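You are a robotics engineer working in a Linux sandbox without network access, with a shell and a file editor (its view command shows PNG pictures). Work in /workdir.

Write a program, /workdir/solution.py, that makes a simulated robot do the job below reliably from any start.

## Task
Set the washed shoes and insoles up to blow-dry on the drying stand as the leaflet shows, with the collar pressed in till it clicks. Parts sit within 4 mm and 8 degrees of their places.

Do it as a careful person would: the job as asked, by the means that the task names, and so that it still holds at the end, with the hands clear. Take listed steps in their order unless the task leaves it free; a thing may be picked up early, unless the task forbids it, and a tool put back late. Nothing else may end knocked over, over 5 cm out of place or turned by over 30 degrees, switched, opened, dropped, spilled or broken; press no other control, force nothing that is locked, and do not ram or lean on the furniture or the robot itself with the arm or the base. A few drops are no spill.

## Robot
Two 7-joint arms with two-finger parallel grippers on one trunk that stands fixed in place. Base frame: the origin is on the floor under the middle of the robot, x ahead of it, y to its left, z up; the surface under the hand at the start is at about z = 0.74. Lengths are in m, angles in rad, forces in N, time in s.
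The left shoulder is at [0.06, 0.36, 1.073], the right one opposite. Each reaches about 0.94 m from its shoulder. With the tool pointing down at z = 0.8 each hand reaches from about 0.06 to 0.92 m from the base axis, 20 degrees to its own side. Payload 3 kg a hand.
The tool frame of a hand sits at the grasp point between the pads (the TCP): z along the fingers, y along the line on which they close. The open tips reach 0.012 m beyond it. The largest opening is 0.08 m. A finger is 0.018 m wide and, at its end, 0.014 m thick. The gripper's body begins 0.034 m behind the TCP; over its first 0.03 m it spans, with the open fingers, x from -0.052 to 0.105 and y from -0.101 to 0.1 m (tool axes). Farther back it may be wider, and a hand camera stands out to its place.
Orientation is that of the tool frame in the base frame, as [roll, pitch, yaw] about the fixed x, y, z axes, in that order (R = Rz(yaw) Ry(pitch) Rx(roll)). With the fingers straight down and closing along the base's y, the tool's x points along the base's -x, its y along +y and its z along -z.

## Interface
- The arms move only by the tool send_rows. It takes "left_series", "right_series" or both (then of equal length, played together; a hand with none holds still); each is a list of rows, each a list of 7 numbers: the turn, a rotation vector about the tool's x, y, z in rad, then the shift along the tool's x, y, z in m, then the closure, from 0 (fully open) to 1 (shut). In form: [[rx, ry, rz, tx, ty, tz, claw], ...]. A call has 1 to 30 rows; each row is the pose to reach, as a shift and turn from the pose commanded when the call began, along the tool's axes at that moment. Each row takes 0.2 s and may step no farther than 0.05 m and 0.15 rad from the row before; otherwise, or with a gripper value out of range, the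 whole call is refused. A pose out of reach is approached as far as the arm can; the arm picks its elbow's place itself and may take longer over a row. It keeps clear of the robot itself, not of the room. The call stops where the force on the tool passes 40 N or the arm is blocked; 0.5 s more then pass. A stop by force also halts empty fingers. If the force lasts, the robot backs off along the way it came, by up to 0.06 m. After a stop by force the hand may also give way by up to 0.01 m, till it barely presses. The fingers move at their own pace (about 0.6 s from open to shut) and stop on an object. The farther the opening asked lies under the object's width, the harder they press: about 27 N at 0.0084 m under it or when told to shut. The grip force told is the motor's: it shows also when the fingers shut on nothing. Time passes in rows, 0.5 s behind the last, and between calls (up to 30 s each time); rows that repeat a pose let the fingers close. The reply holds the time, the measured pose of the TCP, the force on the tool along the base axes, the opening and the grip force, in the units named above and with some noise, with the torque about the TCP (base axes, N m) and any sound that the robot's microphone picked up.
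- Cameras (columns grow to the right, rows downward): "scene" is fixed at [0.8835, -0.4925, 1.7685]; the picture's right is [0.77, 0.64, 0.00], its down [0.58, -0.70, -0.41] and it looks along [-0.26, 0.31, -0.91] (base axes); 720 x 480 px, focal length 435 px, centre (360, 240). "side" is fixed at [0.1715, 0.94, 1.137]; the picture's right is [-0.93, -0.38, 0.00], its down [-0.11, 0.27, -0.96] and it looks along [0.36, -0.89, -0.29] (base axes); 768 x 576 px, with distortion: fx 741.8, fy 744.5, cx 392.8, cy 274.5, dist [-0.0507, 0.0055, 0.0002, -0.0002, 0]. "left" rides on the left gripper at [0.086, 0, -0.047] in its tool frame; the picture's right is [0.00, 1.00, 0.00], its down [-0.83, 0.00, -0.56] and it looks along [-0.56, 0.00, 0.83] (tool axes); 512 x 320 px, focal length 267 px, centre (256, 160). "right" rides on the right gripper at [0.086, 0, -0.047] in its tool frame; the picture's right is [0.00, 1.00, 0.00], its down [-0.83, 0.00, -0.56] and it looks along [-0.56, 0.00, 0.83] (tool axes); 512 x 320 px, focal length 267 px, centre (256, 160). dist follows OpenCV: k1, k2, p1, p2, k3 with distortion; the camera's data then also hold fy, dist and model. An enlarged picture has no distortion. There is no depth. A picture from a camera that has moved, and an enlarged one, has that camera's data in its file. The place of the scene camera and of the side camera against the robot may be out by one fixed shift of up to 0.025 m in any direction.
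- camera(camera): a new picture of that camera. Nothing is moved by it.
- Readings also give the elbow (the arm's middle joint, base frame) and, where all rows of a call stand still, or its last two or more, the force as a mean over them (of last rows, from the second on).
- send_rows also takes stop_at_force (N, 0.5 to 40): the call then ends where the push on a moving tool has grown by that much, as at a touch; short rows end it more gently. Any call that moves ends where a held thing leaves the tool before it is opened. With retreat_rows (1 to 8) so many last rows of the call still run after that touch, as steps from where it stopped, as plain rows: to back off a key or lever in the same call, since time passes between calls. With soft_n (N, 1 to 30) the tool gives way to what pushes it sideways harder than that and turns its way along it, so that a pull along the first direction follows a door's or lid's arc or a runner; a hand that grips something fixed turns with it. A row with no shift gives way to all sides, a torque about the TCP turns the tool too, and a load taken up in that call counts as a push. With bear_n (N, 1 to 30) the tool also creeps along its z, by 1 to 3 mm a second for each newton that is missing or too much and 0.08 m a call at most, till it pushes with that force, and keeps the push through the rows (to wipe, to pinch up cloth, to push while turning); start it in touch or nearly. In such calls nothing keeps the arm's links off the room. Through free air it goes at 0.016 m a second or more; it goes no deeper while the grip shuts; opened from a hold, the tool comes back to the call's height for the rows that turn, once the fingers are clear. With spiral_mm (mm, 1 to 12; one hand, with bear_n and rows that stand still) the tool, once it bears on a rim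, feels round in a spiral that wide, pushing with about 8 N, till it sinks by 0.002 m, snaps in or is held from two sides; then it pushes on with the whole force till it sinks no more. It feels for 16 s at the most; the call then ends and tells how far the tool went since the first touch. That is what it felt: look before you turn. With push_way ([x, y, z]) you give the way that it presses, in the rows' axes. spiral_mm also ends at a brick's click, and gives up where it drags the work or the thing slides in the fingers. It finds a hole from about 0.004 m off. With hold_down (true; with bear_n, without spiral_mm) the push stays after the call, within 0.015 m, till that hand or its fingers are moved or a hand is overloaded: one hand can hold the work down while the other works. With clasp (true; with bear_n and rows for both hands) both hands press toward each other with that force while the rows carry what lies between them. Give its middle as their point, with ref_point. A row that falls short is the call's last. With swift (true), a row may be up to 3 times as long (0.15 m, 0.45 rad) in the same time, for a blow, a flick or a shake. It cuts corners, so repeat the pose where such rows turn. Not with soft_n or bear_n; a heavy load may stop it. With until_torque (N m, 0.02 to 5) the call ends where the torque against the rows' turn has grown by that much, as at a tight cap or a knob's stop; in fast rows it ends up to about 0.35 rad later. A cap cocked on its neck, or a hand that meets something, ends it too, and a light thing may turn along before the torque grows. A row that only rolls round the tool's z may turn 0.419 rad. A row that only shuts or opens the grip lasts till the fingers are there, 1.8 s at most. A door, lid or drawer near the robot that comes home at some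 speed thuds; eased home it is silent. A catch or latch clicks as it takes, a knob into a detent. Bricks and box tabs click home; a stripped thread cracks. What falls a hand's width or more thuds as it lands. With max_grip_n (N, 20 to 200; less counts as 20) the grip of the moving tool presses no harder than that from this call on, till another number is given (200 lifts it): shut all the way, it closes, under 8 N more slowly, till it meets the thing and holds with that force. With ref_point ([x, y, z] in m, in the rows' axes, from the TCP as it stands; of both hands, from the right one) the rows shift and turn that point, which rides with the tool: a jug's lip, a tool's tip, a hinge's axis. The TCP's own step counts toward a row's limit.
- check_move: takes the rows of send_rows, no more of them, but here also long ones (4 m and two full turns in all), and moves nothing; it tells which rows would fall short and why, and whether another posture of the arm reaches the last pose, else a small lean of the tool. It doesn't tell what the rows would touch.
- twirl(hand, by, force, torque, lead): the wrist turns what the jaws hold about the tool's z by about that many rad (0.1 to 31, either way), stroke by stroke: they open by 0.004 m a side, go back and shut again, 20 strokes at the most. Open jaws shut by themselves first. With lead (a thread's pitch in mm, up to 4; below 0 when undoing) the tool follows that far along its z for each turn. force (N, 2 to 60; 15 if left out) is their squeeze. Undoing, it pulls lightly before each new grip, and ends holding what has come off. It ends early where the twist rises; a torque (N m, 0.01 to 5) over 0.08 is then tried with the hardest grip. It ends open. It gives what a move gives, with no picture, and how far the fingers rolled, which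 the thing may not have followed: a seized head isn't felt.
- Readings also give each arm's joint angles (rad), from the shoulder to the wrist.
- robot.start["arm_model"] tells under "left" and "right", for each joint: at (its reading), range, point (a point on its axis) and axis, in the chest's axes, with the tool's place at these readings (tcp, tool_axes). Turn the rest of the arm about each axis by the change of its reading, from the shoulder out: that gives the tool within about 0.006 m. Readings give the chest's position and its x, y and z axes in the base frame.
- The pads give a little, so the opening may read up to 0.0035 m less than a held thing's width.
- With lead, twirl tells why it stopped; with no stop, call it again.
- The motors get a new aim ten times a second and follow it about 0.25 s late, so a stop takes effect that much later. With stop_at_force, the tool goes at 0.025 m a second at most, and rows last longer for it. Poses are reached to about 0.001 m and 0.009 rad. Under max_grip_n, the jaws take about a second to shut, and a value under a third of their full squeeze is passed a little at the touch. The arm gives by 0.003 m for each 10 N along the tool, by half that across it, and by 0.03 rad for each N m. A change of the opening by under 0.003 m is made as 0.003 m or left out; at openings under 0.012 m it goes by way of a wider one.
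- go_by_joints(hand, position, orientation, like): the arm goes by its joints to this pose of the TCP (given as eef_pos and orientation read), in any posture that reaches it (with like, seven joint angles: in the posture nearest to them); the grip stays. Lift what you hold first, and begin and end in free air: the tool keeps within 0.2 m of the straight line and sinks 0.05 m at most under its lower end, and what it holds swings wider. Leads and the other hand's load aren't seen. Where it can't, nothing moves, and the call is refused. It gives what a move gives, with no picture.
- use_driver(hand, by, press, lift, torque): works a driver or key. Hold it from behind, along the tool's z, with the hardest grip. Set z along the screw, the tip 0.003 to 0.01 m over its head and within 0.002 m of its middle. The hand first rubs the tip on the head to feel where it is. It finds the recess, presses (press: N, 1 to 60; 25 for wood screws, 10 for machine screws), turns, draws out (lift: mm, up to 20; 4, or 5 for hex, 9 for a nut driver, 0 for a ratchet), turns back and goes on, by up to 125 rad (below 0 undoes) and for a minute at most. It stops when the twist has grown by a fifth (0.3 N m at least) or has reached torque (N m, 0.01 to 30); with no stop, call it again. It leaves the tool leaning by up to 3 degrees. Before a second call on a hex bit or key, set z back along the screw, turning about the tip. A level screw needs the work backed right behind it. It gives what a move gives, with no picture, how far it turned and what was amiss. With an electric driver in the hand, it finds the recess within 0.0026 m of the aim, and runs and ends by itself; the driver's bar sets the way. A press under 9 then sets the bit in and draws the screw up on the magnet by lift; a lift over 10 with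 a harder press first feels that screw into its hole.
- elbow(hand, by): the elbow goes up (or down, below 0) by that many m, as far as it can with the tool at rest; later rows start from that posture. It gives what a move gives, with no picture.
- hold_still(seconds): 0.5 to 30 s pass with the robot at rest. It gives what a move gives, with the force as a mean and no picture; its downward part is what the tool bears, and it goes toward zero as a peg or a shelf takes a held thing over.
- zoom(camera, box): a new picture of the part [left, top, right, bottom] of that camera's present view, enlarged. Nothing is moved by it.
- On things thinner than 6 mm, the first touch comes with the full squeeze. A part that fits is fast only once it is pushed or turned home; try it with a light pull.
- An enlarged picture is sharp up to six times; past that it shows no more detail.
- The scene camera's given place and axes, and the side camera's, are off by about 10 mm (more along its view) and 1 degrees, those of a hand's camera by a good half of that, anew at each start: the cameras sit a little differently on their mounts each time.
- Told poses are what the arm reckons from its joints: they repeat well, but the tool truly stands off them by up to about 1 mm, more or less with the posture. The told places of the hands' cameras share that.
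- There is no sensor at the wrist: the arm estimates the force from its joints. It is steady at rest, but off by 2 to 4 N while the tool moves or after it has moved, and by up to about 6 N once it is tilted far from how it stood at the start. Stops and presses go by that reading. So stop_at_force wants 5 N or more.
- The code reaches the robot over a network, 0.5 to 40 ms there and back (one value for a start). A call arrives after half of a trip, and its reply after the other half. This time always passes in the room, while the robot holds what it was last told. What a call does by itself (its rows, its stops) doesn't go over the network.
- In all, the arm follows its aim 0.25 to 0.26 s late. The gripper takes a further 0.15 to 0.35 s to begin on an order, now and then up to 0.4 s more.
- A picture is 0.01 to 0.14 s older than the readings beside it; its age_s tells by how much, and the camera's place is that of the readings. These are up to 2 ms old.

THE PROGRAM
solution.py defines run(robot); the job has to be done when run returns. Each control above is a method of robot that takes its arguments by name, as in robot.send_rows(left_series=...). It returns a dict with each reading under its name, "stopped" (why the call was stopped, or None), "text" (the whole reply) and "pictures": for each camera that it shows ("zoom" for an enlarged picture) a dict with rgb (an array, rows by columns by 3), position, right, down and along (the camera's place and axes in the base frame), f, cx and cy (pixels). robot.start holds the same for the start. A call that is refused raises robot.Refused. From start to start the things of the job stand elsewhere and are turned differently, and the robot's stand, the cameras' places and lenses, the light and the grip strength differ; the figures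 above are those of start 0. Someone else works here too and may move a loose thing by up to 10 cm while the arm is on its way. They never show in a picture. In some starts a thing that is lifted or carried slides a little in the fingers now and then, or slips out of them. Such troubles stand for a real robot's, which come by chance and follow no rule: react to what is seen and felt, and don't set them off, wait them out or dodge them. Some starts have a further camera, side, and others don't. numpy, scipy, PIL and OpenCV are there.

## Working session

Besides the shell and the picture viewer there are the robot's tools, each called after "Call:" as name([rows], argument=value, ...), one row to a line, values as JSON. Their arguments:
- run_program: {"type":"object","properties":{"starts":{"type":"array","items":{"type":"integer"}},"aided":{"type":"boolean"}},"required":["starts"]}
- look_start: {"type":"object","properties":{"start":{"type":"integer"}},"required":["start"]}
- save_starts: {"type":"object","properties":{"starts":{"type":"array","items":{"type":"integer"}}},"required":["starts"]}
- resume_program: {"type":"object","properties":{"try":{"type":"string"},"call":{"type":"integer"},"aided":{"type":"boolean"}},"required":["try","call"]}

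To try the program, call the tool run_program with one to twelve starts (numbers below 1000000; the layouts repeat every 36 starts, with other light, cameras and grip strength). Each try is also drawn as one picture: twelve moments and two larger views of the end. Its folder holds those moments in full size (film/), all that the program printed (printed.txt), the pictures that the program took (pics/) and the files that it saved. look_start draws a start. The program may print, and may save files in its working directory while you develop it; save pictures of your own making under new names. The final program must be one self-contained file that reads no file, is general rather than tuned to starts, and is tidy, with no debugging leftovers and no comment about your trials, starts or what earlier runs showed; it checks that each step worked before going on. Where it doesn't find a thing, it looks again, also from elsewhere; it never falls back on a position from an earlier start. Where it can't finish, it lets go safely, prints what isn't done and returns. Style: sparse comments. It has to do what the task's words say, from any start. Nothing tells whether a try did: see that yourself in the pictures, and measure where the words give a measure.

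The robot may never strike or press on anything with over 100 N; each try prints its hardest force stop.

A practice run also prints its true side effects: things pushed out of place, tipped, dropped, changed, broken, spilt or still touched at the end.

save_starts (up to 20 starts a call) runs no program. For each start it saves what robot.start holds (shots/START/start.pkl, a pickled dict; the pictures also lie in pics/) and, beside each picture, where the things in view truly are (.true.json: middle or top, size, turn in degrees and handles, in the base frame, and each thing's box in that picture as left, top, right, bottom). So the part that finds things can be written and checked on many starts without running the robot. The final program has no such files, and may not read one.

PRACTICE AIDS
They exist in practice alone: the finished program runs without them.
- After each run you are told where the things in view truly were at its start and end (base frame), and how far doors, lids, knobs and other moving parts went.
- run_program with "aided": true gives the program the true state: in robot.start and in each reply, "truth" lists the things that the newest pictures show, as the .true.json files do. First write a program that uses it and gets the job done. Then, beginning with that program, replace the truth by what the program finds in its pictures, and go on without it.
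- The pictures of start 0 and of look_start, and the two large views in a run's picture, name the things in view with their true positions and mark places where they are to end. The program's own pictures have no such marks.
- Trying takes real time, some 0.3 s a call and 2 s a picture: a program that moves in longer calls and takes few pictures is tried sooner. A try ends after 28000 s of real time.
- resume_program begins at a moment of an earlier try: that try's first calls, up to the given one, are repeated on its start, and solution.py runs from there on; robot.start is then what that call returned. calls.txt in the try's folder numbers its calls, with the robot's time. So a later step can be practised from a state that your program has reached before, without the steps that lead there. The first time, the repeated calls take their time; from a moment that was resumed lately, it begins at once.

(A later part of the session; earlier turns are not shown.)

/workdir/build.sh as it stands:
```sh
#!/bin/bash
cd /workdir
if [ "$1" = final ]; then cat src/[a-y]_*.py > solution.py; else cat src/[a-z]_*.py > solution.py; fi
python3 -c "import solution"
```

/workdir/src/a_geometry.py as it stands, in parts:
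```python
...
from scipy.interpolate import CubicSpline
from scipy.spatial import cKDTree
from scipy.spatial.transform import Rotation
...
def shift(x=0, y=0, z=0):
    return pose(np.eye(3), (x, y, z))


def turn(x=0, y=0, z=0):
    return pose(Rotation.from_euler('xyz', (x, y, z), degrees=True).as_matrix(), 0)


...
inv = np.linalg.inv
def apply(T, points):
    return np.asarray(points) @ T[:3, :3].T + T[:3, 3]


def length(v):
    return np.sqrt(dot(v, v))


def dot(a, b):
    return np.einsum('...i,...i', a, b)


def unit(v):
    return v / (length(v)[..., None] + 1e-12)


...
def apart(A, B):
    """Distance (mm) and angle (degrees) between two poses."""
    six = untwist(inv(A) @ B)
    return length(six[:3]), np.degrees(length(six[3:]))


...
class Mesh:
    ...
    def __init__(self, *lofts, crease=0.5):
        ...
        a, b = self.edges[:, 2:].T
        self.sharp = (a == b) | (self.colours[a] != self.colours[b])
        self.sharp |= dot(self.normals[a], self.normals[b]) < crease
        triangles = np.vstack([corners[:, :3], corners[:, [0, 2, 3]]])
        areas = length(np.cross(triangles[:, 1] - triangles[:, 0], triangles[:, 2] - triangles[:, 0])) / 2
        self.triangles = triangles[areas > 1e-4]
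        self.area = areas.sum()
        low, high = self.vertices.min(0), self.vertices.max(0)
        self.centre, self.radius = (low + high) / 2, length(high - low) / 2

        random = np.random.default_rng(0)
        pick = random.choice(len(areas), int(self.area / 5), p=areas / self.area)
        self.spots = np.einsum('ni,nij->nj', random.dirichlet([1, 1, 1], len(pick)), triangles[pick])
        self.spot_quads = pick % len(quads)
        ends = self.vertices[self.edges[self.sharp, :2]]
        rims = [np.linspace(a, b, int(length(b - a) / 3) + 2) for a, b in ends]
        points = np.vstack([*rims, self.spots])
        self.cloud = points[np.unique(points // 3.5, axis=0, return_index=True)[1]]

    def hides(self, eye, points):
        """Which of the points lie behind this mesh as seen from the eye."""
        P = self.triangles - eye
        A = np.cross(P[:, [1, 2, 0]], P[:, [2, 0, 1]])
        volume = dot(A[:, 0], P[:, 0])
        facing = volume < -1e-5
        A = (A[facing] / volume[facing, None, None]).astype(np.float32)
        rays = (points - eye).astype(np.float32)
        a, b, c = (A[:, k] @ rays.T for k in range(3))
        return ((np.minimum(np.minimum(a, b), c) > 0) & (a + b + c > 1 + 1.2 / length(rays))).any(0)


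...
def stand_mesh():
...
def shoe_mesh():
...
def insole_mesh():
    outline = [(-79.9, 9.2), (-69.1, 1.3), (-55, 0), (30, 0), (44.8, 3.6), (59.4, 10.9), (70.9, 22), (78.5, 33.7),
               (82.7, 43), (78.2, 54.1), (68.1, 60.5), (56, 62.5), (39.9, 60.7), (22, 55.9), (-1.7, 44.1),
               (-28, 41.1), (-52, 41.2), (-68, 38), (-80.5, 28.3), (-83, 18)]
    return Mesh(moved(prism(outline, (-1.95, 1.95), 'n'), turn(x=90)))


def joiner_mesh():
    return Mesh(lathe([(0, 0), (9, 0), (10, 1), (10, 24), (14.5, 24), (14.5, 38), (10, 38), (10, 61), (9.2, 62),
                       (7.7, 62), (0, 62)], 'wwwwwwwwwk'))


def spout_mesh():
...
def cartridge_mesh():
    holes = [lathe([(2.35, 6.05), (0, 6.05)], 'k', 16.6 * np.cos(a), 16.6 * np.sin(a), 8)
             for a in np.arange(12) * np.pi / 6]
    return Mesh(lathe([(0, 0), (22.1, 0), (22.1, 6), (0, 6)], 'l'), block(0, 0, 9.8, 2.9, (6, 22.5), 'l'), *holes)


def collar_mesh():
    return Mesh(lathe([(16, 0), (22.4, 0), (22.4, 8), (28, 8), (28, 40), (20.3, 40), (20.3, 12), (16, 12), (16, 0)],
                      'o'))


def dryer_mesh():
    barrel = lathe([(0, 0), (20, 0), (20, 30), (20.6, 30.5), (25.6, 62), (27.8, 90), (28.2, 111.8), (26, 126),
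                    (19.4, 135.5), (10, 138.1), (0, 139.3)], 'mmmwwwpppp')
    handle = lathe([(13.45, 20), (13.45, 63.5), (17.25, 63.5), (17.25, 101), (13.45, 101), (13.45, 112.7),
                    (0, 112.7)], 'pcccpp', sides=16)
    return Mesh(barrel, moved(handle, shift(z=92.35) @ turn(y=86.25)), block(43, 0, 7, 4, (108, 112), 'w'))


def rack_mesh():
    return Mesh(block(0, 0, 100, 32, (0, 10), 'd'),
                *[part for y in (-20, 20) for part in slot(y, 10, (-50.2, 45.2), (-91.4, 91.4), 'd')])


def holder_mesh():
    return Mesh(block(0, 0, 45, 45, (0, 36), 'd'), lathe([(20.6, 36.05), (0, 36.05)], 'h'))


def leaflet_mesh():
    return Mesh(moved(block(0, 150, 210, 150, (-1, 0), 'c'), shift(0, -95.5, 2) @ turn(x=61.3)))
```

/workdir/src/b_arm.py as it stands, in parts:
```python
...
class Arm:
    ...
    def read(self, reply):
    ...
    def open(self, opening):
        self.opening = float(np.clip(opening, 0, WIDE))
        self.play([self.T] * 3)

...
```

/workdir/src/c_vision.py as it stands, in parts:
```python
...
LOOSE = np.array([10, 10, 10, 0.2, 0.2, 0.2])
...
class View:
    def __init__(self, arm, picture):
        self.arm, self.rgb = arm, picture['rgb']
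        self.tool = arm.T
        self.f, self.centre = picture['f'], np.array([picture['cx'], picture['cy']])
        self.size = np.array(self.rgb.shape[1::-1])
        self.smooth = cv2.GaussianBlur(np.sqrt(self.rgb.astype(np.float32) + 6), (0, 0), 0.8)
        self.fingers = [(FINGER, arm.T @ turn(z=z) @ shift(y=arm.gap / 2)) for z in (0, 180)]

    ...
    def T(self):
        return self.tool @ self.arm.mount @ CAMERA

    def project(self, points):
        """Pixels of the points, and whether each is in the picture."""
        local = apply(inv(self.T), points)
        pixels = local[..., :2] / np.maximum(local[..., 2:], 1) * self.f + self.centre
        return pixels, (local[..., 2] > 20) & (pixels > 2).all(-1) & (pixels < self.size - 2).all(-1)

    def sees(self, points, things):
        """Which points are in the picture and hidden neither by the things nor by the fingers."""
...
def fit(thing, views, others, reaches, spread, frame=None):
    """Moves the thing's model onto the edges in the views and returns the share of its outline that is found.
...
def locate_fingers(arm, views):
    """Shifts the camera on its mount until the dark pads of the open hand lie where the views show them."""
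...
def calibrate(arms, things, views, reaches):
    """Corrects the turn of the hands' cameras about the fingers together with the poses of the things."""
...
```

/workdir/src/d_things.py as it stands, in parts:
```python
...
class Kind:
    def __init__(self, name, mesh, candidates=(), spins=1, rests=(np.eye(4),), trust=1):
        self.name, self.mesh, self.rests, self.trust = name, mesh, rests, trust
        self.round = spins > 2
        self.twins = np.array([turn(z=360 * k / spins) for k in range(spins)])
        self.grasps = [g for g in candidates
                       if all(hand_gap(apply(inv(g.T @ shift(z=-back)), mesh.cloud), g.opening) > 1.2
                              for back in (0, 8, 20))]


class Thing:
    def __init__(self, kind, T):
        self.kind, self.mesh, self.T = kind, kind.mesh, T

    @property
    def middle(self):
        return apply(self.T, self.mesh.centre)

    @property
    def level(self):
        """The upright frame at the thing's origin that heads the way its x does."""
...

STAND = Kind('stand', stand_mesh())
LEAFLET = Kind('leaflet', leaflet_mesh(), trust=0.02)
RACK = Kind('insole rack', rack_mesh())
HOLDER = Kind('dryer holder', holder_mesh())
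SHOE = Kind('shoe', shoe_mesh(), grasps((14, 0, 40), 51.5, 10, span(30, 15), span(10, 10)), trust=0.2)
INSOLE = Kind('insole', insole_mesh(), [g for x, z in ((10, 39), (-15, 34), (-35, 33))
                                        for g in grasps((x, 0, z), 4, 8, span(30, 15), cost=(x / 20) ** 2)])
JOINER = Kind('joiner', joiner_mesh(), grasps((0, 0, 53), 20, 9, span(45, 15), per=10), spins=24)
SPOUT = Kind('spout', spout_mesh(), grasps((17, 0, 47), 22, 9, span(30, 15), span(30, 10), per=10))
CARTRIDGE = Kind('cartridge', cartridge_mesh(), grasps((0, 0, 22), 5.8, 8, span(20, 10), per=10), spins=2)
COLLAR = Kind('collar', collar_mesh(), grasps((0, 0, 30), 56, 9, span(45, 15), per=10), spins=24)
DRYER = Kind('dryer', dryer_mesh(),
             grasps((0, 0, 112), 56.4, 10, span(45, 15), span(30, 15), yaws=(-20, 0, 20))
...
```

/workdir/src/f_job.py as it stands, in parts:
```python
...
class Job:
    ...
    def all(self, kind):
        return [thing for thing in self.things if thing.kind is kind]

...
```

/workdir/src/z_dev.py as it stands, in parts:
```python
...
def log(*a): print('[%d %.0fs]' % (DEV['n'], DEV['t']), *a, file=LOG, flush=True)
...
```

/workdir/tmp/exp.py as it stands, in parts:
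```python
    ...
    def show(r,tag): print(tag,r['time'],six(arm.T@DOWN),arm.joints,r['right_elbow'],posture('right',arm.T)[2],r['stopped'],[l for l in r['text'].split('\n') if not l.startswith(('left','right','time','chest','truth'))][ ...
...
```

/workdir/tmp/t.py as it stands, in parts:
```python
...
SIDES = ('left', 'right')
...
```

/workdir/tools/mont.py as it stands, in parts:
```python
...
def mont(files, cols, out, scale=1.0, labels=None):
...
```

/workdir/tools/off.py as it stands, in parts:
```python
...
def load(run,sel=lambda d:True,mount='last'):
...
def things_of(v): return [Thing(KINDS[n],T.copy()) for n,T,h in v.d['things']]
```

View /workdir/tmp/a.png

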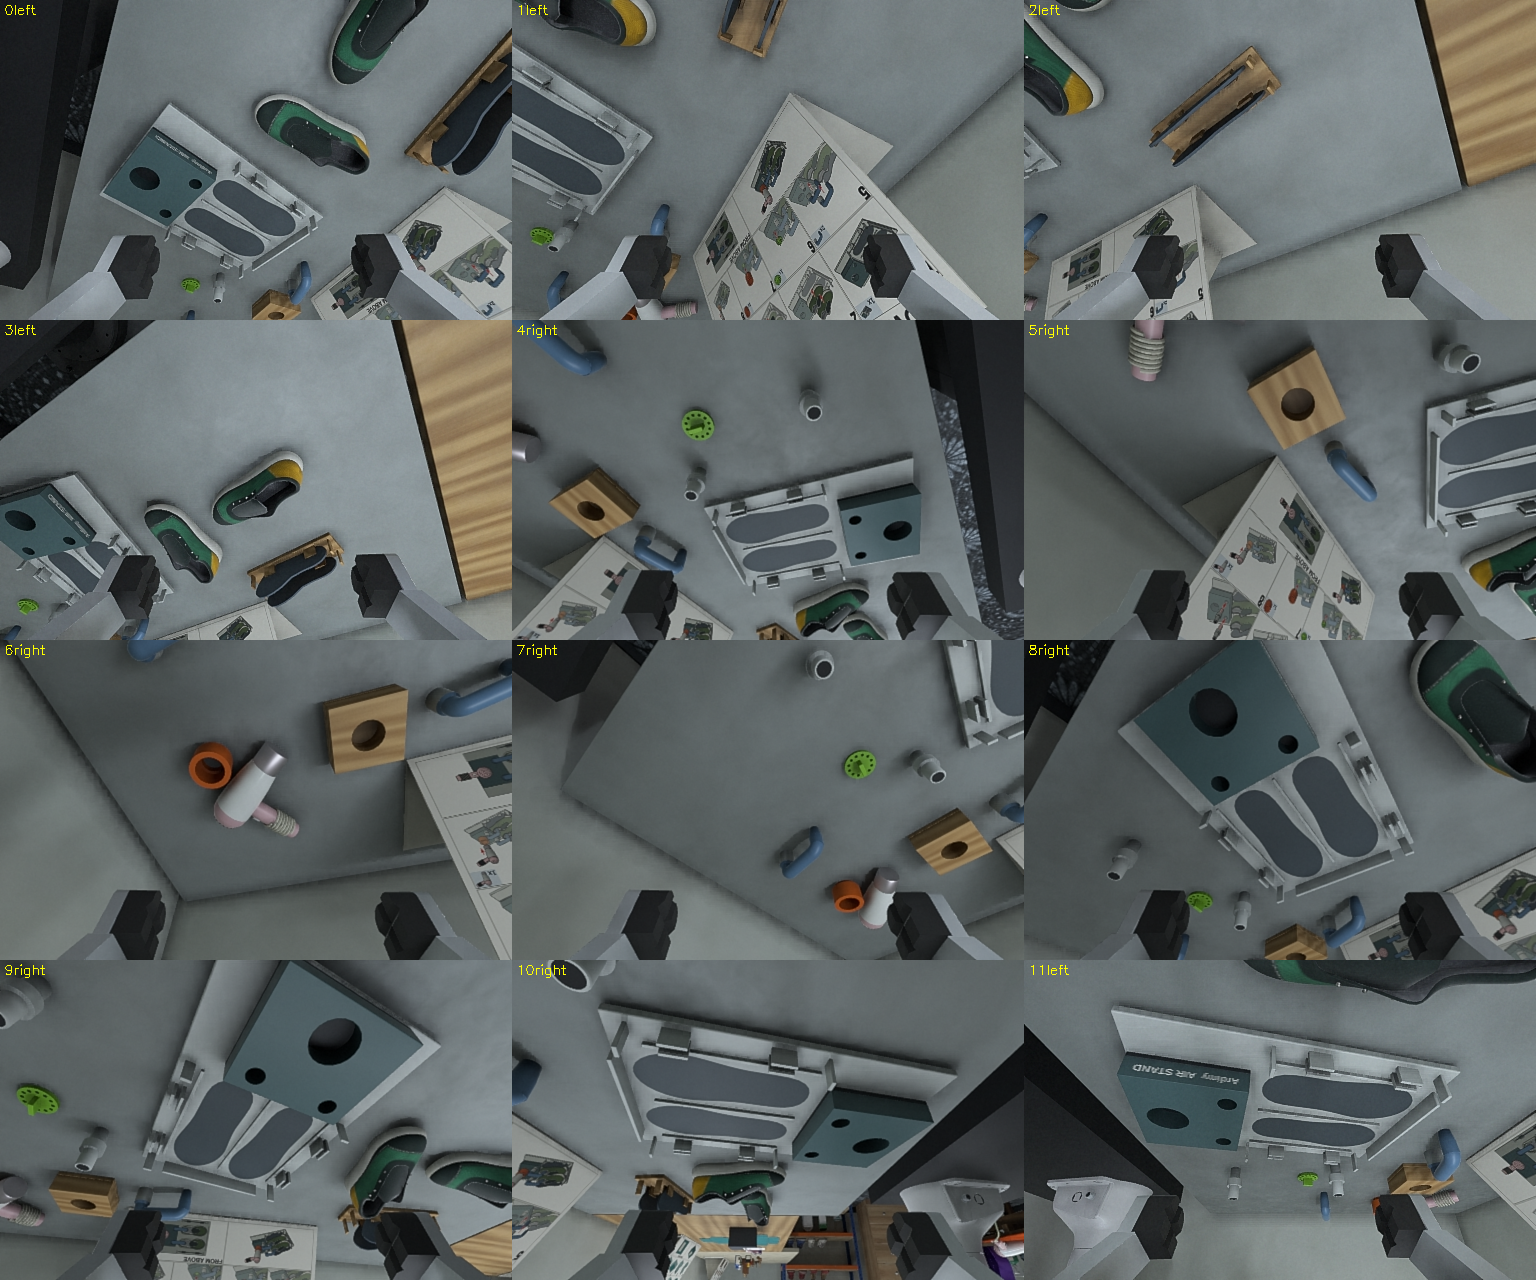

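```bash
cd /workdir && cat > tmp/col.py <<'E'
from tools.off import *
import collections
R=collections.defaultdict(list)
for run in ['014_start8','015_start0','015_start1','015_start2','015_start4','015_start6','015_start7']:
    try: arms,V=load(run,lambda d:d['i']<16,None)
    except Exception as e: print(run,e); continue
    if len(V)<14: print(run,len(V)); continue
    for a in arms.values(): locate_fingers(a,V[:8])
    things=things_of(V[8]); V=V[:14]
    calibrate(list(arms.values()),things,V,(8,6,4,2.5,1.5))
    for side in SIDES:
        vs=[v for v in V[:8] if v.arm.side==side]
        L=np.log(np.vstack([v.rgb[::4,::4].reshape(-1,3) for v in vs])+4.)
        mid=np.median(L.mean(1)); white=np.median(L-L.mean(1,keepdims=True),0)+mid
        print(run,side,np.exp(white))
        for v in [v for v in V if v.arm.side==side]:
            F=np.log(cv2.GaussianBlur(v.rgb,(0,0),0.7)+4.)-white
            for t in things:
                m=t.mesh; k=np.arange(0,len(m.spots),max(1,len(m.spots)//1500)); P=apply(t.T,m.spots[k]); N=m.normals[m.spot_quads[k]]@t.T[:3,:3].T
                face=dot(unit(v.T[:3,3]-P),N); ok=face>0.3
                if not ok.any(): continue
                ok[ok]=v.sees(P[ok],things)
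                u=v.project(P[ok])[0].astype(int); f=F[u[:,1],u[:,0]]; let=m.colours[m.spot_quads[k]][ok]
                for c in set(let): R[t.kind.name,c,run+side].append(f[let==c])
pickle.dump(dict(R),open('tmp/col.pkl','wb'))
for name,c in sorted({k[:2] for k in R}):
    A=[np.vstack(R[k]) for k in R if k[:2]==(name,c)]
    f=np.vstack(A); X=np.c_[f[:,0]-f[:,1],f[:,2]-f[:,1],f.mean(1)]
    meds=np.array([np.median(np.c_[a[:,0]-a[:,1],a[:,2]-a[:,1],a.mean(1)],0) for a in A if len(a)>30] or [[0,0,0]])
    print('%-13s'%name,c,len(f),'r-g',np.percentile(X[:,0],[15,50,85]),'b-g',np.percentile(X[:,1],[15,50,85]),'lum',np.percentile(X[:,2],[15,50,85]),'sd of medians',meds.std(0))
E
time ./py tmp/col.py
```

```text
mounts {'left': array([ 4.8 , -0.84, -2.89, -0.56,  0.02, -0.2 ]), 'right': array([  8.59,   1.77, -11.02,   0.04,   0.11,  -0.28])} cpu 2.6
    stand [ 553.6  130.2   -0.    -0.     0.  -178.6] moved 0.4 0.4
    shoe [357.  422.9   0.    0.    0.  146.5] moved 0.1 0.5
    insole [731.3 397.   10.    1.5  -0.  -86.2] moved 1.6 1.5
    joiner [ 508.4 -110.4    0.     0.     0.    98. ] moved 0.8 0.0
    spout [ 450.6 -226.5    0.     0.     0.   -11.3] moved 0.7 0.3
    shoe [642.1 391.8   0.    0.   -0.  -92.4] moved 0.8 0.4
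    insole [771.6 399.5  10.    5.3  -0.  -85.2] moved 1.7 5.3
    joiner [ 402.6 -120.4    0.     0.    -0.    88. ] moved 0.6 0.0
    spout [ 587.5 -103.3   -0.     0.     0.   -55.4] moved 0.5 0.4
    cartridge [ 559.8 -238.2    0.    -0.    -0.  -124. ] moved 0.8 0.0
    dryer [ 740.5 -151.1    9.     0.3    2.5 -102.1] moved 1.8 0.7
    collar [ 672.6 -370.5   -0.    -0.     0.   -40. ] moved 0.7 0.0
    dryer holder [ 739.6 -151.8   -0.     0.     0.  -102. ] moved 0.5 0.0
    insole rack [750.8 397.9   0.   -0.    0.  -86.3] moved 0.9 0.3
    leaflet [915.4  64.3   0.   -0.    0.  -89.4] moved 2.4 0.4
014_start8 left [112.67 122.21 127.97]
014_start8 right [100.66 104.35 105.09]
mounts {'left': array([  3.84,   0.08, -11.79,  -0.17,  -0.21,   0.3 ]), 'right': array([ 1.07, -5.4 , -2.32,  0.21, -0.18, -0.38])} cpu 2.5
    stand [454.2   6.8  -0.    0.   -0.  167.3] moved 0.8 0.3
    shoe [485.5 389.6   0.   -0.    0.  101.6] moved 0.8 0.4
    insole [674.8 359.   10.    3.2  -0.  -82.9] moved 1.8 3.2
    joiner [ 561.2 -198.9   -0.     0.     0.    19. ] moved 0.2 0.0
    spout [ 573.9 -433.5    0.    -0.     0.   -80.2] moved 1.1 0.2
    shoe [513.7 221.2   0.   -0.    0.    4.6] moved 0.4 0.4
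    insole [714.4 363.9  10.    3.7  -0.  -83.2] moved 2.6 3.7
    joiner [ 362.4 -223.9    0.    -0.     0.   -17. ] moved 0.5 0.0
    spout [ 716.9 -105.7   -0.     0.     0.   -76.1] moved 0.3 0.1
    cartridge [ 513.5 -264.5    0.     0.     0.   -13.3] moved 0.7 0.3
    dryer [ 736.3 -353.4   18.4   84.     6.6   39.5] moved 5.0 4.1
    collar [ 733.9 -446.9   -0.    -0.    -0.    90. ] moved 0.9 0.0
    dryer holder [ 738.1 -239.1    0.     0.     0.   -89.9] moved 0.9 0.1
    insole rack [693.9 361.7   0.    0.    0.  -83.2] moved 0.7 0.2
    leaflet [894.7  36.5   0.   -0.   -0.  -88.3] moved 0.8 0.3
015_start0 left [115.74 124.6  126.79]
015_start0 right [ 93.56 100.8  101.68]
mounts {'left': array([-2.19,  1.32, -0.58,  0.72,  0.  , -0.31]), 'right': array([-1.2 ,  0.6 ,  2.  , -0.36,  0.1 ,  0.7 ])} cpu 2.6
    stand [676.3 -43.3  -0.   -0.   -0.  -93.7] moved 0.4 0.3
    shoe [442.6 275.2   0.   -0.    0.   86.5] moved 1.0 0.5
    insole [765.8 293.3  10.    4.4  -0.  -92.2] moved 1.9 4.5
    joiner [ 626.8 -290.7   -0.    -0.    -0.     7. ] moved 0.4 0.0
    spout [ 588.3 -533.8   -0.    -0.     0.   -27.9] moved 0.4 0.1
    shoe [638.7 277.2  -0.   -0.    0.  -63.4] moved 0.4 0.4
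    insole [805.9 291.8  10.    5.2  -0.  -91.9] moved 2.0 5.4
    joiner [ 449.9 -309.5   -0.     0.    -0.   118. ] moved 0.5 0.0
    spout [467.3 -64.3  -0.    0.    0.  178.2] moved 0.5 0.2
    cartridge [ 538.2 -296.8    0.     0.    -0.    52.9] moved 0.9 0.1
    dryer [ 699.9 -503.4   19.9   84.7    6.4   95.5] moved 13.4 12.2
    collar [ 591.  -428.8    0.    -0.     0.   -85. ] moved 0.2 0.0
    dryer holder [ 738.1 -289.3   -0.     0.    -0.   -89.8] moved 0.7 0.2
    insole rack [784.8 293.1  -0.    0.    0.  -93.3] moved 0.2 0.3
    leaflet [917.9 -39.5   0.   -0.   -0.  -89.9] moved 1.1 0.1
015_start1 left [128.63 130.69 133.85]
015_start1 right [100.88 100.63  94.53]
mounts {'left': array([ 3.29, -0.3 , -3.51,  0.43,  0.2 , -0.5 ]), 'right': array([-11.7 ,  -0.34,   6.59,   0.72,  -0.01,  -0.21])} cpu 2.6
    stand [727.7 -34.5  -0.   -0.   -0.  -90.8] moved 0.9 0.2
    shoe [ 508.5  276.4    0.     0.    -0.  -134.5] moved 1.5 0.5
    insole [816.7 253.9  10.    1.9  -0.  -87.5] moved 1.1 2.5
    joiner [ 454.1 -320.2   -0.    -0.     0.   -40. ] moved 0.3 0.0
    spout [ 638.  -349.8    0.    -0.    -0.   144.3] moved 0.2 0.3
    shoe [697.1 287.8   0.   -0.   -0.  -69.3] moved 1.8 0.3
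    insole [859.6 254.9  10.    4.9  -0.  -88.2] moved 3.7 4.9
    joiner [542.1  38.2  -0.    0.   -0.  123. ] moved 1.2 0.0
    spout [ 887.2 -465.8   -0.     0.     0.   171.8] moved 0.3 0.2
    cartridge [ 638.8 -457.8    0.    -0.     0.   -73.5] moved 1.9 1.5
    dryer [ 840.8 -287.8    9.1    0.2    2.4  -81.5] moved 9.8 7.3
    collar [ 515.8 -163.9    0.     0.     0.   -56. ] moved 0.3 0.0
    insole rack [838.4 254.3  -0.    0.    0.  -88.9] moved 1.4 0.1
    leaflet [1005.6   92.2   -0.     0.     0.   -87.3] moved 0.6 0.3
    dryer holder [ 841.1 -288.1    0.     0.    -0.   -82.2] moved 1.1 0.2
015_start2 left [132.4  130.89 136.87]
015_start2 right [129.02 131.35 132.75]
015_start4 0
015_start6 7
015_start7 0
cartridge     k 833 r-g [-0.42 -0.35 -0.3 ] b-g [-1.28 -1.05 -0.87] lum [-0.88 -0.56 -0.36] sd of medians [0.03 0.06 0.09]
cartridge     l 9540 r-g [-0.37 -0.31 -0.23] b-g [-1.22 -0.96 -0.58] lum [-0.74 -0.47 -0.18] sd of medians [0.02 0.15 0.11]
collar        o 16766 r-g [0.63 0.75 0.92] b-g [-0.92 -0.75 -0.43] lum [-1.34 -0.76 -0.35] sd of medians [0.04 0.08 0.07]
dryer         c 1513 r-g [0.04 0.05 0.07] b-g [-0.08 -0.07 -0.05] lum [-0.45  0.03  0.27] sd of medians [0.   0.   0.13]
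dryer         m 852 r-g [0.04 0.06 0.2 ] b-g [-0.18  0.02  0.04] lum [-0.55 -0.27  0.18] sd of medians [0.09 0.14 0.19]
dryer         p 2705 r-g [0.15 0.19 0.22] b-g [0.   0.03 0.05] lum [-0.17  0.15  0.41] sd of medians [0.01 0.   0.11]
dryer         w 3881 r-g [0.01 0.03 0.08] b-g [-0.06 -0.01  0.01] lum [-0.14  0.23  0.5 ] sd of medians [0.01 0.02 0.15]
dryer holder  d 16788 r-g [0.21 0.24 0.27] b-g [-0.4  -0.35 -0.28] lum [-0.77 -0.3   0.08] sd of medians [0.   0.01 0.18]
dryer holder  h 890 r-g [0.26 0.31 0.41] b-g [-0.67 -0.45 -0.32] lum [-1.52 -0.96 -0.64] sd of medians [0.01 0.03 0.05]
insole        n 21381 r-g [-0.11 -0.07  0.06] b-g [-0.02  0.09  0.12] lum [-1.36 -1.   -0.65] sd of medians [0.01 0.01 0.15]
insole rack   d 10120 r-g [0.17 0.23 0.26] b-g [-0.36 -0.29 -0.18] lum [-0.75 -0.4  -0.1 ] sd of medians [0.01 0.01 0.11]
joiner        k 1418 r-g [-0.02  0.    0.02] b-g [-0.    0.02  0.05] lum [-0.89 -0.6  -0.06] sd of medians [0.01 0.01 0.15]
joiner        w 16774 r-g [-0.01  0.    0.01] b-g [-0.02 -0.01  0.01] lum [-0.51 -0.14  0.13] sd of medians [0.   0.   0.07]
leaflet       c 12917 r-g [-0.    0.04  0.05] b-g [-0.05 -0.03 -0.02] lum [-0.29  0.22  0.46] sd of medians [0.   0.01 0.13]
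shoe          g 7521 r-g [-0.57 -0.39 -0.07] b-g [-0.25 -0.19 -0.04] lum [-1.03 -0.72 -0.34] sd of medians [0.04 0.01 0.06]
shoe          k 8452 r-g [-0.13 -0.04  0.02] b-g [-0.02  0.01  0.06] lum [-1.25 -0.85 -0.46] sd of medians [0.02 0.   0.1 ]
shoe          w 5996 r-g [0.01 0.03 0.04] b-g [-0.05 -0.03 -0.02] lum [-0.43 -0.08  0.2 ] sd of medians [0.   0.   0.06]
shoe          y 1343 r-g [0.18 0.28 0.3 ] b-g [-1.33 -1.08 -0.45] lum [-0.68 -0.5  -0.26] sd of medians [0.01 0.13 0.07]
spout         b 32902 r-g [-0.25 -0.22 -0.14] b-g [0.14 0.2  0.22] lum [-0.72 -0.35 -0.06] sd of medians [0.01 0.   0.1 ]
spout         w 8803 r-g [-0.05 -0.01  0.01] b-g [-0.02  0.    0.05] lum [-0.66 -0.38 -0.14] sd of medians [0.   0.01 0.14]
stand         f 4896 r-g [-0.07 -0.05 -0.03] b-g [0.05 0.07 0.08] lum [-0.52 -0.33 -0.11] sd of medians [0.01 0.   0.16]
stand         k 710 r-g [-0.35 -0.23 -0.02] b-g [0.   0.05 0.08] lum [-2.03 -1.29 -0.73] sd of medians [0.03 0.01 0.14]
stand         t 4996 r-g [-0.23 -0.19 -0.11] b-g [0.02 0.04 0.05] lum [-0.82 -0.32 -0.04] sd of medians [0.01 0.   0.13]
stand         w 14623 r-g [-0.05  0.    0.01] b-g [-0.    0.01  0.07] lum [-0.43  0.    0.33] sd of medians [0.   0.   0.07]
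real	0m12.741s
user	0m17.587s
sys	0m0.410s
```

```bash
cd /workdir && grep -E "fit|grip|TAKE|PUT|placed" runs/014_start8/log.txt | cut -c1-150 | awk 'NR<=140' | sed -E 's/ +/ /g' | cut -c1-110 | grep -vE "TAKE|PUT" | awk '{print $3,$4,$5,$6,$7,$8}' | tr '\n' ';' | cut -c1-4500; echo; tail -22 runs/015_start0/log.txt | cut -c1-160
```

```text
fit dryer 8 q 0.77 [;fit shoe 1 q 0.93 [642.2;fit shoe 1 q 0.91 [642.;grip shoe q 0.95 delta [;fit stand 1 q 0.75 [;grip shoe q 0.85 delta [;fit stand 1 q 0.77 [;grip shoe q 0.90 delta [-1.4;grip shoe q 0.93 delta [-0.7;fit shoe 1 q 0.83 [;fit stand 1 q 0.84 [;placed [-0.4 0.6 -0. -0. 0.;fit shoe 1 q 0.82 [356.9;fit shoe 1 q 0.88 [356.7;grip shoe q 0.99 delta [;fit stand 1 q 0.87 [;grip shoe q 0.98 delta [;fit stand 1 q 0.84 [;grip shoe q 0.96 delta [;grip shoe q 0.94 delta [;fit shoe 1 q 0.86 [;fit stand 1 q 0.81 [;placed [ 0.8 0.5 -0. -0.;fit insole 1 q 0.91 [769.7;fit insole 1 q 0.94 [771.4;grip insole q 0.99 delta [;fit stand 1 q 0.79 [;grip insole q 0.99 delta [;fit stand 1 q 0.78 [;grip insole q 0.96 delta [;grip insole q 1.00 delta [;fit insole 1 q 0.97 [;fit stand 1 q 0.79 [;placed [-0.2 -0.9 0.1 -5.1 -0.;fit insole 1 q 1.00 [730.1;fit insole 1 q 0.89 [731.5;grip insole q 1.00 delta [-0.;fit stand 1 q 0.75 [;grip insole q 0.99 delta [-0.;fit stand 1 q 0.74 [;grip insole q 0.99 delta [-0.;grip insole q 0.94 delta [;fit insole 1 q 0.95 [;fit stand 1 q 0.76 [;placed [-0.8 0.4 0.1 5.4 0.;fit joiner 1 q 0.87 [;fit joiner 1 q 0.87 [;grip joiner q 0.68 delta [;fit stand 1 q 0.81 [;grip joiner q 0.77 delta [;fit stand 1 q 0.72 [;grip joiner q 0.83 delta [;grip joiner q 0.82 delta [;fit joiner 1 q 0.89 [487.3;fit stand 1 q 0.88 [;placed [ -0.7 0.7 -0. 0.;fit joiner 1 q 0.88 [;fit joiner 1 q 0.82 [;grip joiner q 0.71 delta [;fit stand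 1 q 0.77 [;grip joiner q 0.85 delta [;fit stand 1 q 0.74 [;grip joiner q 0.89 delta [;grip joiner q 0.87 delta [;fit joiner 1 q 0.92 [485.3;fit stand 1 q 0.82 [;placed [ -0.7 0.4 -0. -0.;fit spout 1 q 0.95 [;fit spout 1 q 0.94 [;grip spout q 0.93 delta [;fit stand 1 q 0.90 [;grip spout q 0.96 delta [;fit stand 1 q 0.88 [;grip spout q 0.98 delta [;grip spout q 1.00 delta [;fit spout 1 q 0.97 [;fit stand 1 q 0.86 [;placed [-2.9 -2.2 -0. -0. 0.;fit spout 1 q 0.75 [;fit spout 1 q 0.76 [;grip spout q 0.78 delta [;fit stand 1 q 0.79 [;grip spout q 0.77 delta [;fit stand 1 q 0.77 [;grip spout q 0.79 delta [;grip spout q 0.79 delta [;fit spout 1 q 0.69 [;fit stand 1 q 0.77 [;placed [ 0.1 0.4 -0. 0.;fit cartridge 1 q 0.99 [;fit cartridge 1 q 0.99 [;grip cartridge q 0.91 delta [;fit stand 1 q 0.74 [;grip cartridge q 0.98 delta [;fit stand 1 q 0.94 [;grip cartridge q 0.99 delta [;grip cartridge q 0.00 delta [;fit cartridge 1 q 0.00 [;fit stand 1 q 0.97 [;placed [-0.1 0.2 0. 0. -0.;fit collar 1 q 0.93 [;fit collar 1 q 0.91 [;grip collar q 0.88 delta [;fit stand 1 q 0.75 [;grip collar q 0.98 delta [;fit stand 1 q 0.73 [;grip collar q 0.98 delta [;grip collar q 0.97 delta [;fit collar 1 q 0.98 [421.7;fit stand 1 q 0.85 [;placed [ 0. -0.1 0. -0.;fit dryer 1 q 0.86 [;fit dryer 1 q 0.83 [;grip dryer q 0.87 delta [-0.1;fit stand 1 q 0.84 [;grip dryer q 0.87 delta [;fit stand 1 q 0.87 [;grip dryer q 0.87 delta [;

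[65 110s]  fit shoe 1 q 0.12 [511.3 220.4  -0.   -0.    0.    5.8] moved 0.6 0.6
[71 118s]   open right 0 -> gap 0.0 F [-1.9 -0.1  4. ] q [ 0.8   1.12  0.21  1.04 -0.35  1.14 -2.16]
[71 118s] Traceback (most recent call last):
  File "solution.py", line 1153, in run
    try: _run(Spy(robot))
         ~~~~^^^^^^^^^^^^
  File "solution.py", line 1041, in run
    Job(robot).work()
    ~~~~~~~~~~~~~~~^^
  File "solution.py", line 1035, in work
    self.bring([seat for seat in seats if seat not in self.seated])
    ~~~~~~~~~~^^^^^^^^^^^^^^^^^^^^^^^^^^^^^^^^^^^^^^^^^^^^^^^^^^^^^
  File "solution.py", line 1024, in bring
    self.take(arm, thing, where, kind.grasps[g], opening)
    ~~~~~~~~~^^^^^^^^^^^^^^^^^^^^^^^^^^^^^^^^^^^^^^^^^^^^
  File "solution.py", line 1143, in take
    _take(s, arm, thing, where, grasp, opening)
    ~~~~~^^^^^^^^^^^^^^^^^^^^^^^^^^^^^^^^^^^^^^
  File "solution.py", line 953, in take
    raise Mishap(f'the {thing.kind.name} is not between the fingers')
<run_path>.Mishap: the shoe is not between the fingers
```

```bash
cd /workdir && git init -q 2>/dev/null; git add src tools build.sh py >/dev/null; git commit -qm "aided pipeline" ; git mv src/f_job.py src/g_job.py; git mv src/e_plan.py src/f_plan.py
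cat > src/e_find.py <<'E'


# ---------------------------------------------------------------- finding things

# Per colour letter: log red/green, log blue/green and log brightness against the grey table, then their spreads.
PALETTE = {'w': (0, 0, 0, 0.025, 0.025, 0.45), 'c': (0.045, -0.05, 0.2, 0.02, 0.025, 0.4),
           'k': (-0.02, 0.01, -1.1, 0.06, 0.05, 0.45), 'n': (-0.08, 0.1, -1, 0.04, 0.04, 0.4),
           'f': (-0.05, 0.07, -0.3, 0.025, 0.025, 0.3), 't': (-0.19, 0.04, -0.3, 0.05, 0.025, 0.5),
           'b': (-0.22, 0.2, -0.35, 0.05, 0.04, 0.5), 'g': (-0.42, -0.19, -0.7, 0.15, 0.06, 0.4),
           'l': (-0.31, -0.95, -0.45, 0.09, 0.35, 0.5), 'y': (0.28, -1.1, -0.5, 0.06, 0.3, 0.4),
           'o': (0.77, -0.75, -0.75, 0.22, 0.28, 0.6), 'd': (0.24, -0.33, -0.35, 0.05, 0.1, 0.5),
           'p': (0.19, 0.03, 0.15, 0.045, 0.04, 0.5)}
LETTERS = {letter: k for k, letter in enumerate(PALETTE)} | {'m': 0, 'h': 11}
RANDOM = np.random.default_rng(1)


def white_of(views):
    logs = np.log(np.vstack([view.rgb[::4, ::4].reshape(-1, 3) for view in views]) + 4.0)
    return np.median(logs - logs.mean(1, keepdims=True), 0) + np.median(logs)


def colours_of(view):
    """For each colour letter, how much each pixel belongs to it; grey counts for more where it shows edges."""
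    if view.colours is None:
        r, g, b = (np.log(cv2.GaussianBlur(view.rgb.astype(np.float32), (0, 0), 0.8) + 4)
                   - view.arm.white.astype(np.float32)).transpose(2, 0, 1)
        features = r - g, b - g, (r + g + b) / 3
        odds = np.array([(1 + sum(((f - m) / s) ** 2 for f, m, s in zip(features, row, row[3:])) / 12) ** -7.5
                         / np.prod(row[3:]) ** 0.5 for row in PALETTE.values()], np.float32)
        odds /= odds.sum(0) + 1e-3
        slope = np.hypot(*np.gradient(view.smooth.mean(2)))
        busy = np.clip(cv2.GaussianBlur(np.minimum(slope, 0.25), (0, 0), view.f / 120) * 10 - 0.55, 0, 1)
        odds[0] = (odds[0] + odds[1] + odds[2] * busy) * (0.4 + 0.6 * busy)
        view.colours = (odds * 255).astype(np.uint8)
    return view.colours


def cover(view, mesh, T):
    """The pixels that the mesh covers, with a small margin."""
    mask = np.zeros(view.rgb.shape[:2], np.uint8)
    corners = apply(T, mesh.triangles)
    pixels = view.project(corners[(apply(inv(view.T), corners)[..., 2] > 10).all(1)])[0]
    for triangle in pixels[(pixels.max(1) > 0).all(1) & (pixels.min(1) < view.size).all(1)]:
        cv2.fillConvexPoly(mask, triangle.astype(np.int32), 1)
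    return cv2.dilate(mask, np.ones((7, 7))) > 0


class Clues:
    """The colours in some views, as far as the things already known don't account for them."""

    def __init__(self, views, known):
        self.views, self.known = views, []
        self.maps = [np.pad(colours_of(view) / np.float32(127.5) - 1, ((0, 0), (1, 1), (1, 1))) for view in views]
        for view, maps in zip(views, self.maps):
            for mesh, T in view.fingers:
                maps[:, 1:-1, 1:-1][:, cover(view, mesh, T)] = 0
        for thing in known:
            self.add(thing)

    def add(self, thing):
        self.known.append(thing)
        own = list(range(len(PALETTE))) if thing.kind is LEAFLET else [0, 1, *map(LETTERS.get, set(thing.mesh.colours))]
        for view, maps in zip(self.views, self.maps):
            rows, columns = np.nonzero(cover(view, thing.mesh, thing.T))
            values = np.maximum(maps[:, rows + 1, columns + 1], 0)
            values[own] = 0
            maps[:, rows + 1, columns + 1] = values

    def agreement(self, kind, poses):
        """How well the colours agree with each pose, from -1 to 1."""
        spots, normals, letters = kind.marks
        total, weight = 0, 0.1 * len(spots)
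        for view, maps in zip(self.views, self.maps):
            local = (inv(view.T) @ poses).astype(np.float32)
            points = local[:, :3, :3] @ spots.T + local[:, :3, 3:]
            depth = np.maximum(points[:, 2], 40)
            facing = np.maximum(-np.einsum('nik,nik->nk', local[:, :3, :3] @ normals.T, points), 0) * 350 / depth ** 2
            u, v = (np.clip(points[:, k] * view.f / depth + view.centre[k] + 1, 0, view.size[k] + 1).astype(int)
                    for k in (0, 1))
            values = maps[[LETTERS[letter] for letter in letters], v, u] * (points[:, 2] > 40)
            total += (values * np.minimum(facing, 2)).sum(1)
            weight += (np.where(values == 0, 0.15, 1) * np.minimum(facing, 2)).sum(1)
        return total / weight

    def guesses(self, kind, turns, near):
        """Poses on the table that each put a spot of the kind's telling colour on a pixel of that colour."""
        rays = []
        for view, maps in zip(self.views, self.maps):
            pixels = np.argwhere(maps[LETTERS[kind.cue]] > 0.4)[:, ::-1] - 0.5
            ways = np.c_[(pixels - view.centre) / view.f, np.ones(len(pixels))] @ view.T[:3, :3].T
            ways = -ways[ways[:, 2] < -0.3] / ways[ways[:, 2] < -0.3, 2:]
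            rays.append(np.c_[view.T[:3, 3] + ways * view.T[2, 3], -ways])
        rays = np.vstack(rays)
        rays = rays[near(rays[:, :3] + 25 * rays[:, 3:])]
        if not len(rays):
            return turns[:0]
        rays = RANDOM.choice(rays, len(turns))
        spots, _, letters = kind.marks
        spots = np.einsum('nij,nj->ni', turns[:, :3, :3], RANDOM.choice(spots[letters == kind.cue], len(turns)))
        poses = turns.copy()
        poses[:, :3, 3] = rays[:, :3] + rays[:, 3:] * (spots[:, 2:] + turns[:, 2:3, 3]) - spots
        return poses

    def climb(self, kind, poses, free):
        """Improves the most promising poses at random; returns the best ones with their agreement."""
        scores = np.concatenate([self.agreement(kind, poses[k:k + 1000]) for k in range(0, len(poses), 1000)])
        centre = shift(*kind.mesh.centre)
        freedom = np.array([1, 1, 0.6 * free, free, free, 1]) * np.repeat([min(kind.mesh.radius, 120), 1.3], 3)
        for keep, size in ((60, 0.2), (40, 0.15), (30, 0.1), (20, 0.07), (20, 0.05), (12, 0.03), (12, 0.02)):
            for _ in range(1 + 2 * free):
                best = np.argsort(-scores)[:keep]
                steps = RANDOM.normal(size=(len(best), 12, 6)) * size * freedom
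                steps[:, 0] = 0
                trials = np.repeat(poses[best, None] @ centre, 12, 1).reshape(-1, 4, 4)
                trials[:, :3, :3] = Rotation.from_rotvec(steps.reshape(-1, 6)[:, 3:]).as_matrix() @ trials[:, :3, :3]
                trials[:, :3, 3] += steps.reshape(-1, 6)[:, :3]
                trials = trials @ inv(centre)
                trials[:, 2, 3] += free * np.maximum(-kind.mesh.lowest(trials), 0)
                results = self.agreement(kind, trials).reshape(-1, 12)
                poses, scores = trials[results.argmax(1) + 12 * np.arange(len(best))], results.max(1)
        return poses[np.argsort(-scores)], -np.sort(-scores)

    def best_views(self, thing):
        def worth(view):
            return view.project(apply(thing.T, thing.kind.marks[0]))[1].mean() / length(view.T[:3, 3] - thing.middle)
        return sorted(self.views, key=worth)[-4:]

    def choose(self, kind, poses, free=False):
        """The thing, at one of the poses or near it, that fits best by colour and edges, and how well it does."""
        choice, tried = (-1, None), []
        if len(poses):
            poses, scores = self.climb(kind, poses, free)
            for T in poses[scores > max(scores[0] - 0.15, 0)]:
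                if len(tried) < 4 and all(kind.differ(T, other) for other in tried):
                    tried.append(T)
                    thing = Thing(kind, T)
                    views = self.best_views(thing)
                    for reaches in ((9, 6, 4, 3), (4, 2.5, 2, 1.5)):
                        found = fit(thing, views, self.known, reaches, LOOSE if free else thing.spread)
                    choice = max(choice, (found + self.agreement(kind, thing.T[None])[0], thing), key=lambda c: c[0])
        return choice

    def search(self, kind, near, fallen=False):
        """Looks for a thing that rests as it usually does or, if fallen, in any way at all."""
        if fallen:
            turns = np.tile(np.eye(4), (12000, 1, 1))
            turns[:, :3, :3] = Rotation.from_quat(RANDOM.normal(size=(len(turns), 4))).as_matrix()
            turns[:, 2, 3] = RANDOM.choice([0, 0, 0, 12, 42], len(turns)) - kind.mesh.lowest(turns)
        else:
            turns = RANDOM.choice([turn(z=yaw) @ rest for yaw in range(0, 360, 5) for rest in kind.rests], 2000)
        return self.choose(kind, self.guesses(kind, turns, near), fallen)
E
python3 - <<'E'
import re
p='/workdir/src/a_geometry.py'; s=open(p).read()
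s=s.replace("from scipy.spatial import cKDTree","from scipy.spatial import ConvexHull, cKDTree")
s=s.replace("""        self.centre, self.radius = (low + high) / 2, length(high - low) / 2
""","""        self.centre, self.radius = (low + high) / 2, length(high - low) / 2
        self.hull = self.vertices[ConvexHull(self.vertices).vertices]
""")
s=s.replace("""    def hides(self, eye, points):""","""    def lowest(self, poses):
        return (poses[..., 2, :3] @ self.hull.T).min(-1) + poses[..., 2, 3]

    def marks(self, count):
        \"\"\"Spots on the outside, with their normals and colour letters.\"\"\"
        spots, quads = self.spots[:count], self.spot_quads[:count]
        bare = [not self.hides(spot + 200 * normal, [spot - 1.1 * normal])[0]
                for spot, normal in zip(spots, self.normals[quads])]
        return spots[bare].astype(np.float32), self.normals[quads[bare]].astype(np.float32), self.colours[quads[bare]]

    def hides(self, eye, points):""")
open(p,'w').write(s)
p='/workdir/src/c_vision.py'; s=open(p).read()
s=s.replace("        self.tool = arm.T\n","        self.tool, self.colours = arm.T, None\n")
open(p,'w').write(s)
p='/workdir/src/d_things.py'; s=open(p).read()
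s=s.replace("""    def __init__(self, name, mesh, candidates=(), spins=1, rests=(np.eye(4),), trust=1):
        self.name, self.mesh, self.rests, self.trust = name, mesh, rests, trust
""","""    def __init__(self, name, count, mesh, cue, candidates=(), spins=1, rests=(np.eye(4),), trust=1):
        self.name, self.count, self.mesh, self.cue, self.rests, self.trust = name, count, mesh, cue, rests, trust
        self.marks = mesh.marks(200)
""")
s=s.replace("""                              for back in (0, 8, 20))]
""","""                              for back in (0, 8, 20))]

    def misfit(self, A, B):
        \"\"\"Distance of the middles (mm) and angle (degrees) between two poses, leaving out turns that don't show.\"\"\"
        angle = min(apart(A, B @ twin)[1] for twin in self.twins)
        if self.round:
            angle = np.degrees(np.arccos(min(dot(A[:3, 2], B[:3, 2]), 1)))
        return length(apply(A, self.mesh.centre) - apply(B, self.mesh.centre)), angle

    def differ(self, A, B):
        distance, angle = self.misfit(A, B)
        return distance > 6 or angle > 12
""")
s=s.replace("Kind('stand', stand_mesh())","Kind('stand', 1, stand_mesh(), 't')")
s=s.replace("Kind('leaflet', leaflet_mesh(),","Kind('leaflet', 1, leaflet_mesh(), 'c',")
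s=s.replace("Kind('insole rack', rack_mesh())","Kind('insole rack', 1, rack_mesh(), 'd', spins=2)")
s=s.replace("Kind('dryer holder', holder_mesh())","Kind('dryer holder', 1, holder_mesh(), 'd', spins=4)")
s=s.replace("Kind('shoe', shoe_mesh(),","Kind('shoe', 2, shoe_mesh(), 'g',")
s=s.replace("Kind('insole', insole_mesh(),","Kind('insole', 2, insole_mesh(), 'n',")
s=s.replace("Kind('joiner', joiner_mesh(),","Kind('joiner', 2, joiner_mesh(), 'w',")
s=s.replace("Kind('spout', spout_mesh(),","Kind('spout', 2, spout_mesh(), 'b',")
s=s.replace("Kind('cartridge', cartridge_mesh(),","Kind('cartridge', 1, cartridge_mesh(), 'l',")
s=s.replace("Kind('collar', collar_mesh(),","Kind('collar', 1, collar_mesh(), 'o',")
s=s.replace("Kind('dryer', dryer_mesh(),","Kind('dryer', 1, dryer_mesh(), 'p',")
s=s.replace("self.round = spins > 2","self.round = spins > 4")
open(p,'w').write(s)
E
./build.sh; cat > tmp/cm.py <<'E'
from tools.off import *
from tools.mont import mont
arms,V=load(sys.argv[1],lambda d:d['i']<8,None)
for a in arms.values(): locate_fingers(a,V); a.white=white_of([v for v in V if v.arm is a])
COL=np.array([(255,255,255),(160,220,230),(40,40,40),(120,0,0),(200,120,150),(150,150,0),(255,100,0),(0,130,0),(0,255,100),(0,220,255),(0,90,255),(40,100,160),(220,150,255)])
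ims=[]
for v in V[::int(sys.argv[2])]:
    t=time.time(); c=colours_of(v)/255.
    ims+= [np.einsum('khw,kc->hwc',c,COL).clip(0,255).astype(np.uint8)]
print(time.time()-t)
mont(ims,3,'tmp/a.png',1.0)
E
./py tmp/cm.py 015_start0 1
```

```text
0.035361528396606445bash: git: command not found
bash: git: command not found
bash: git: command not found
bash: git: command not found
```

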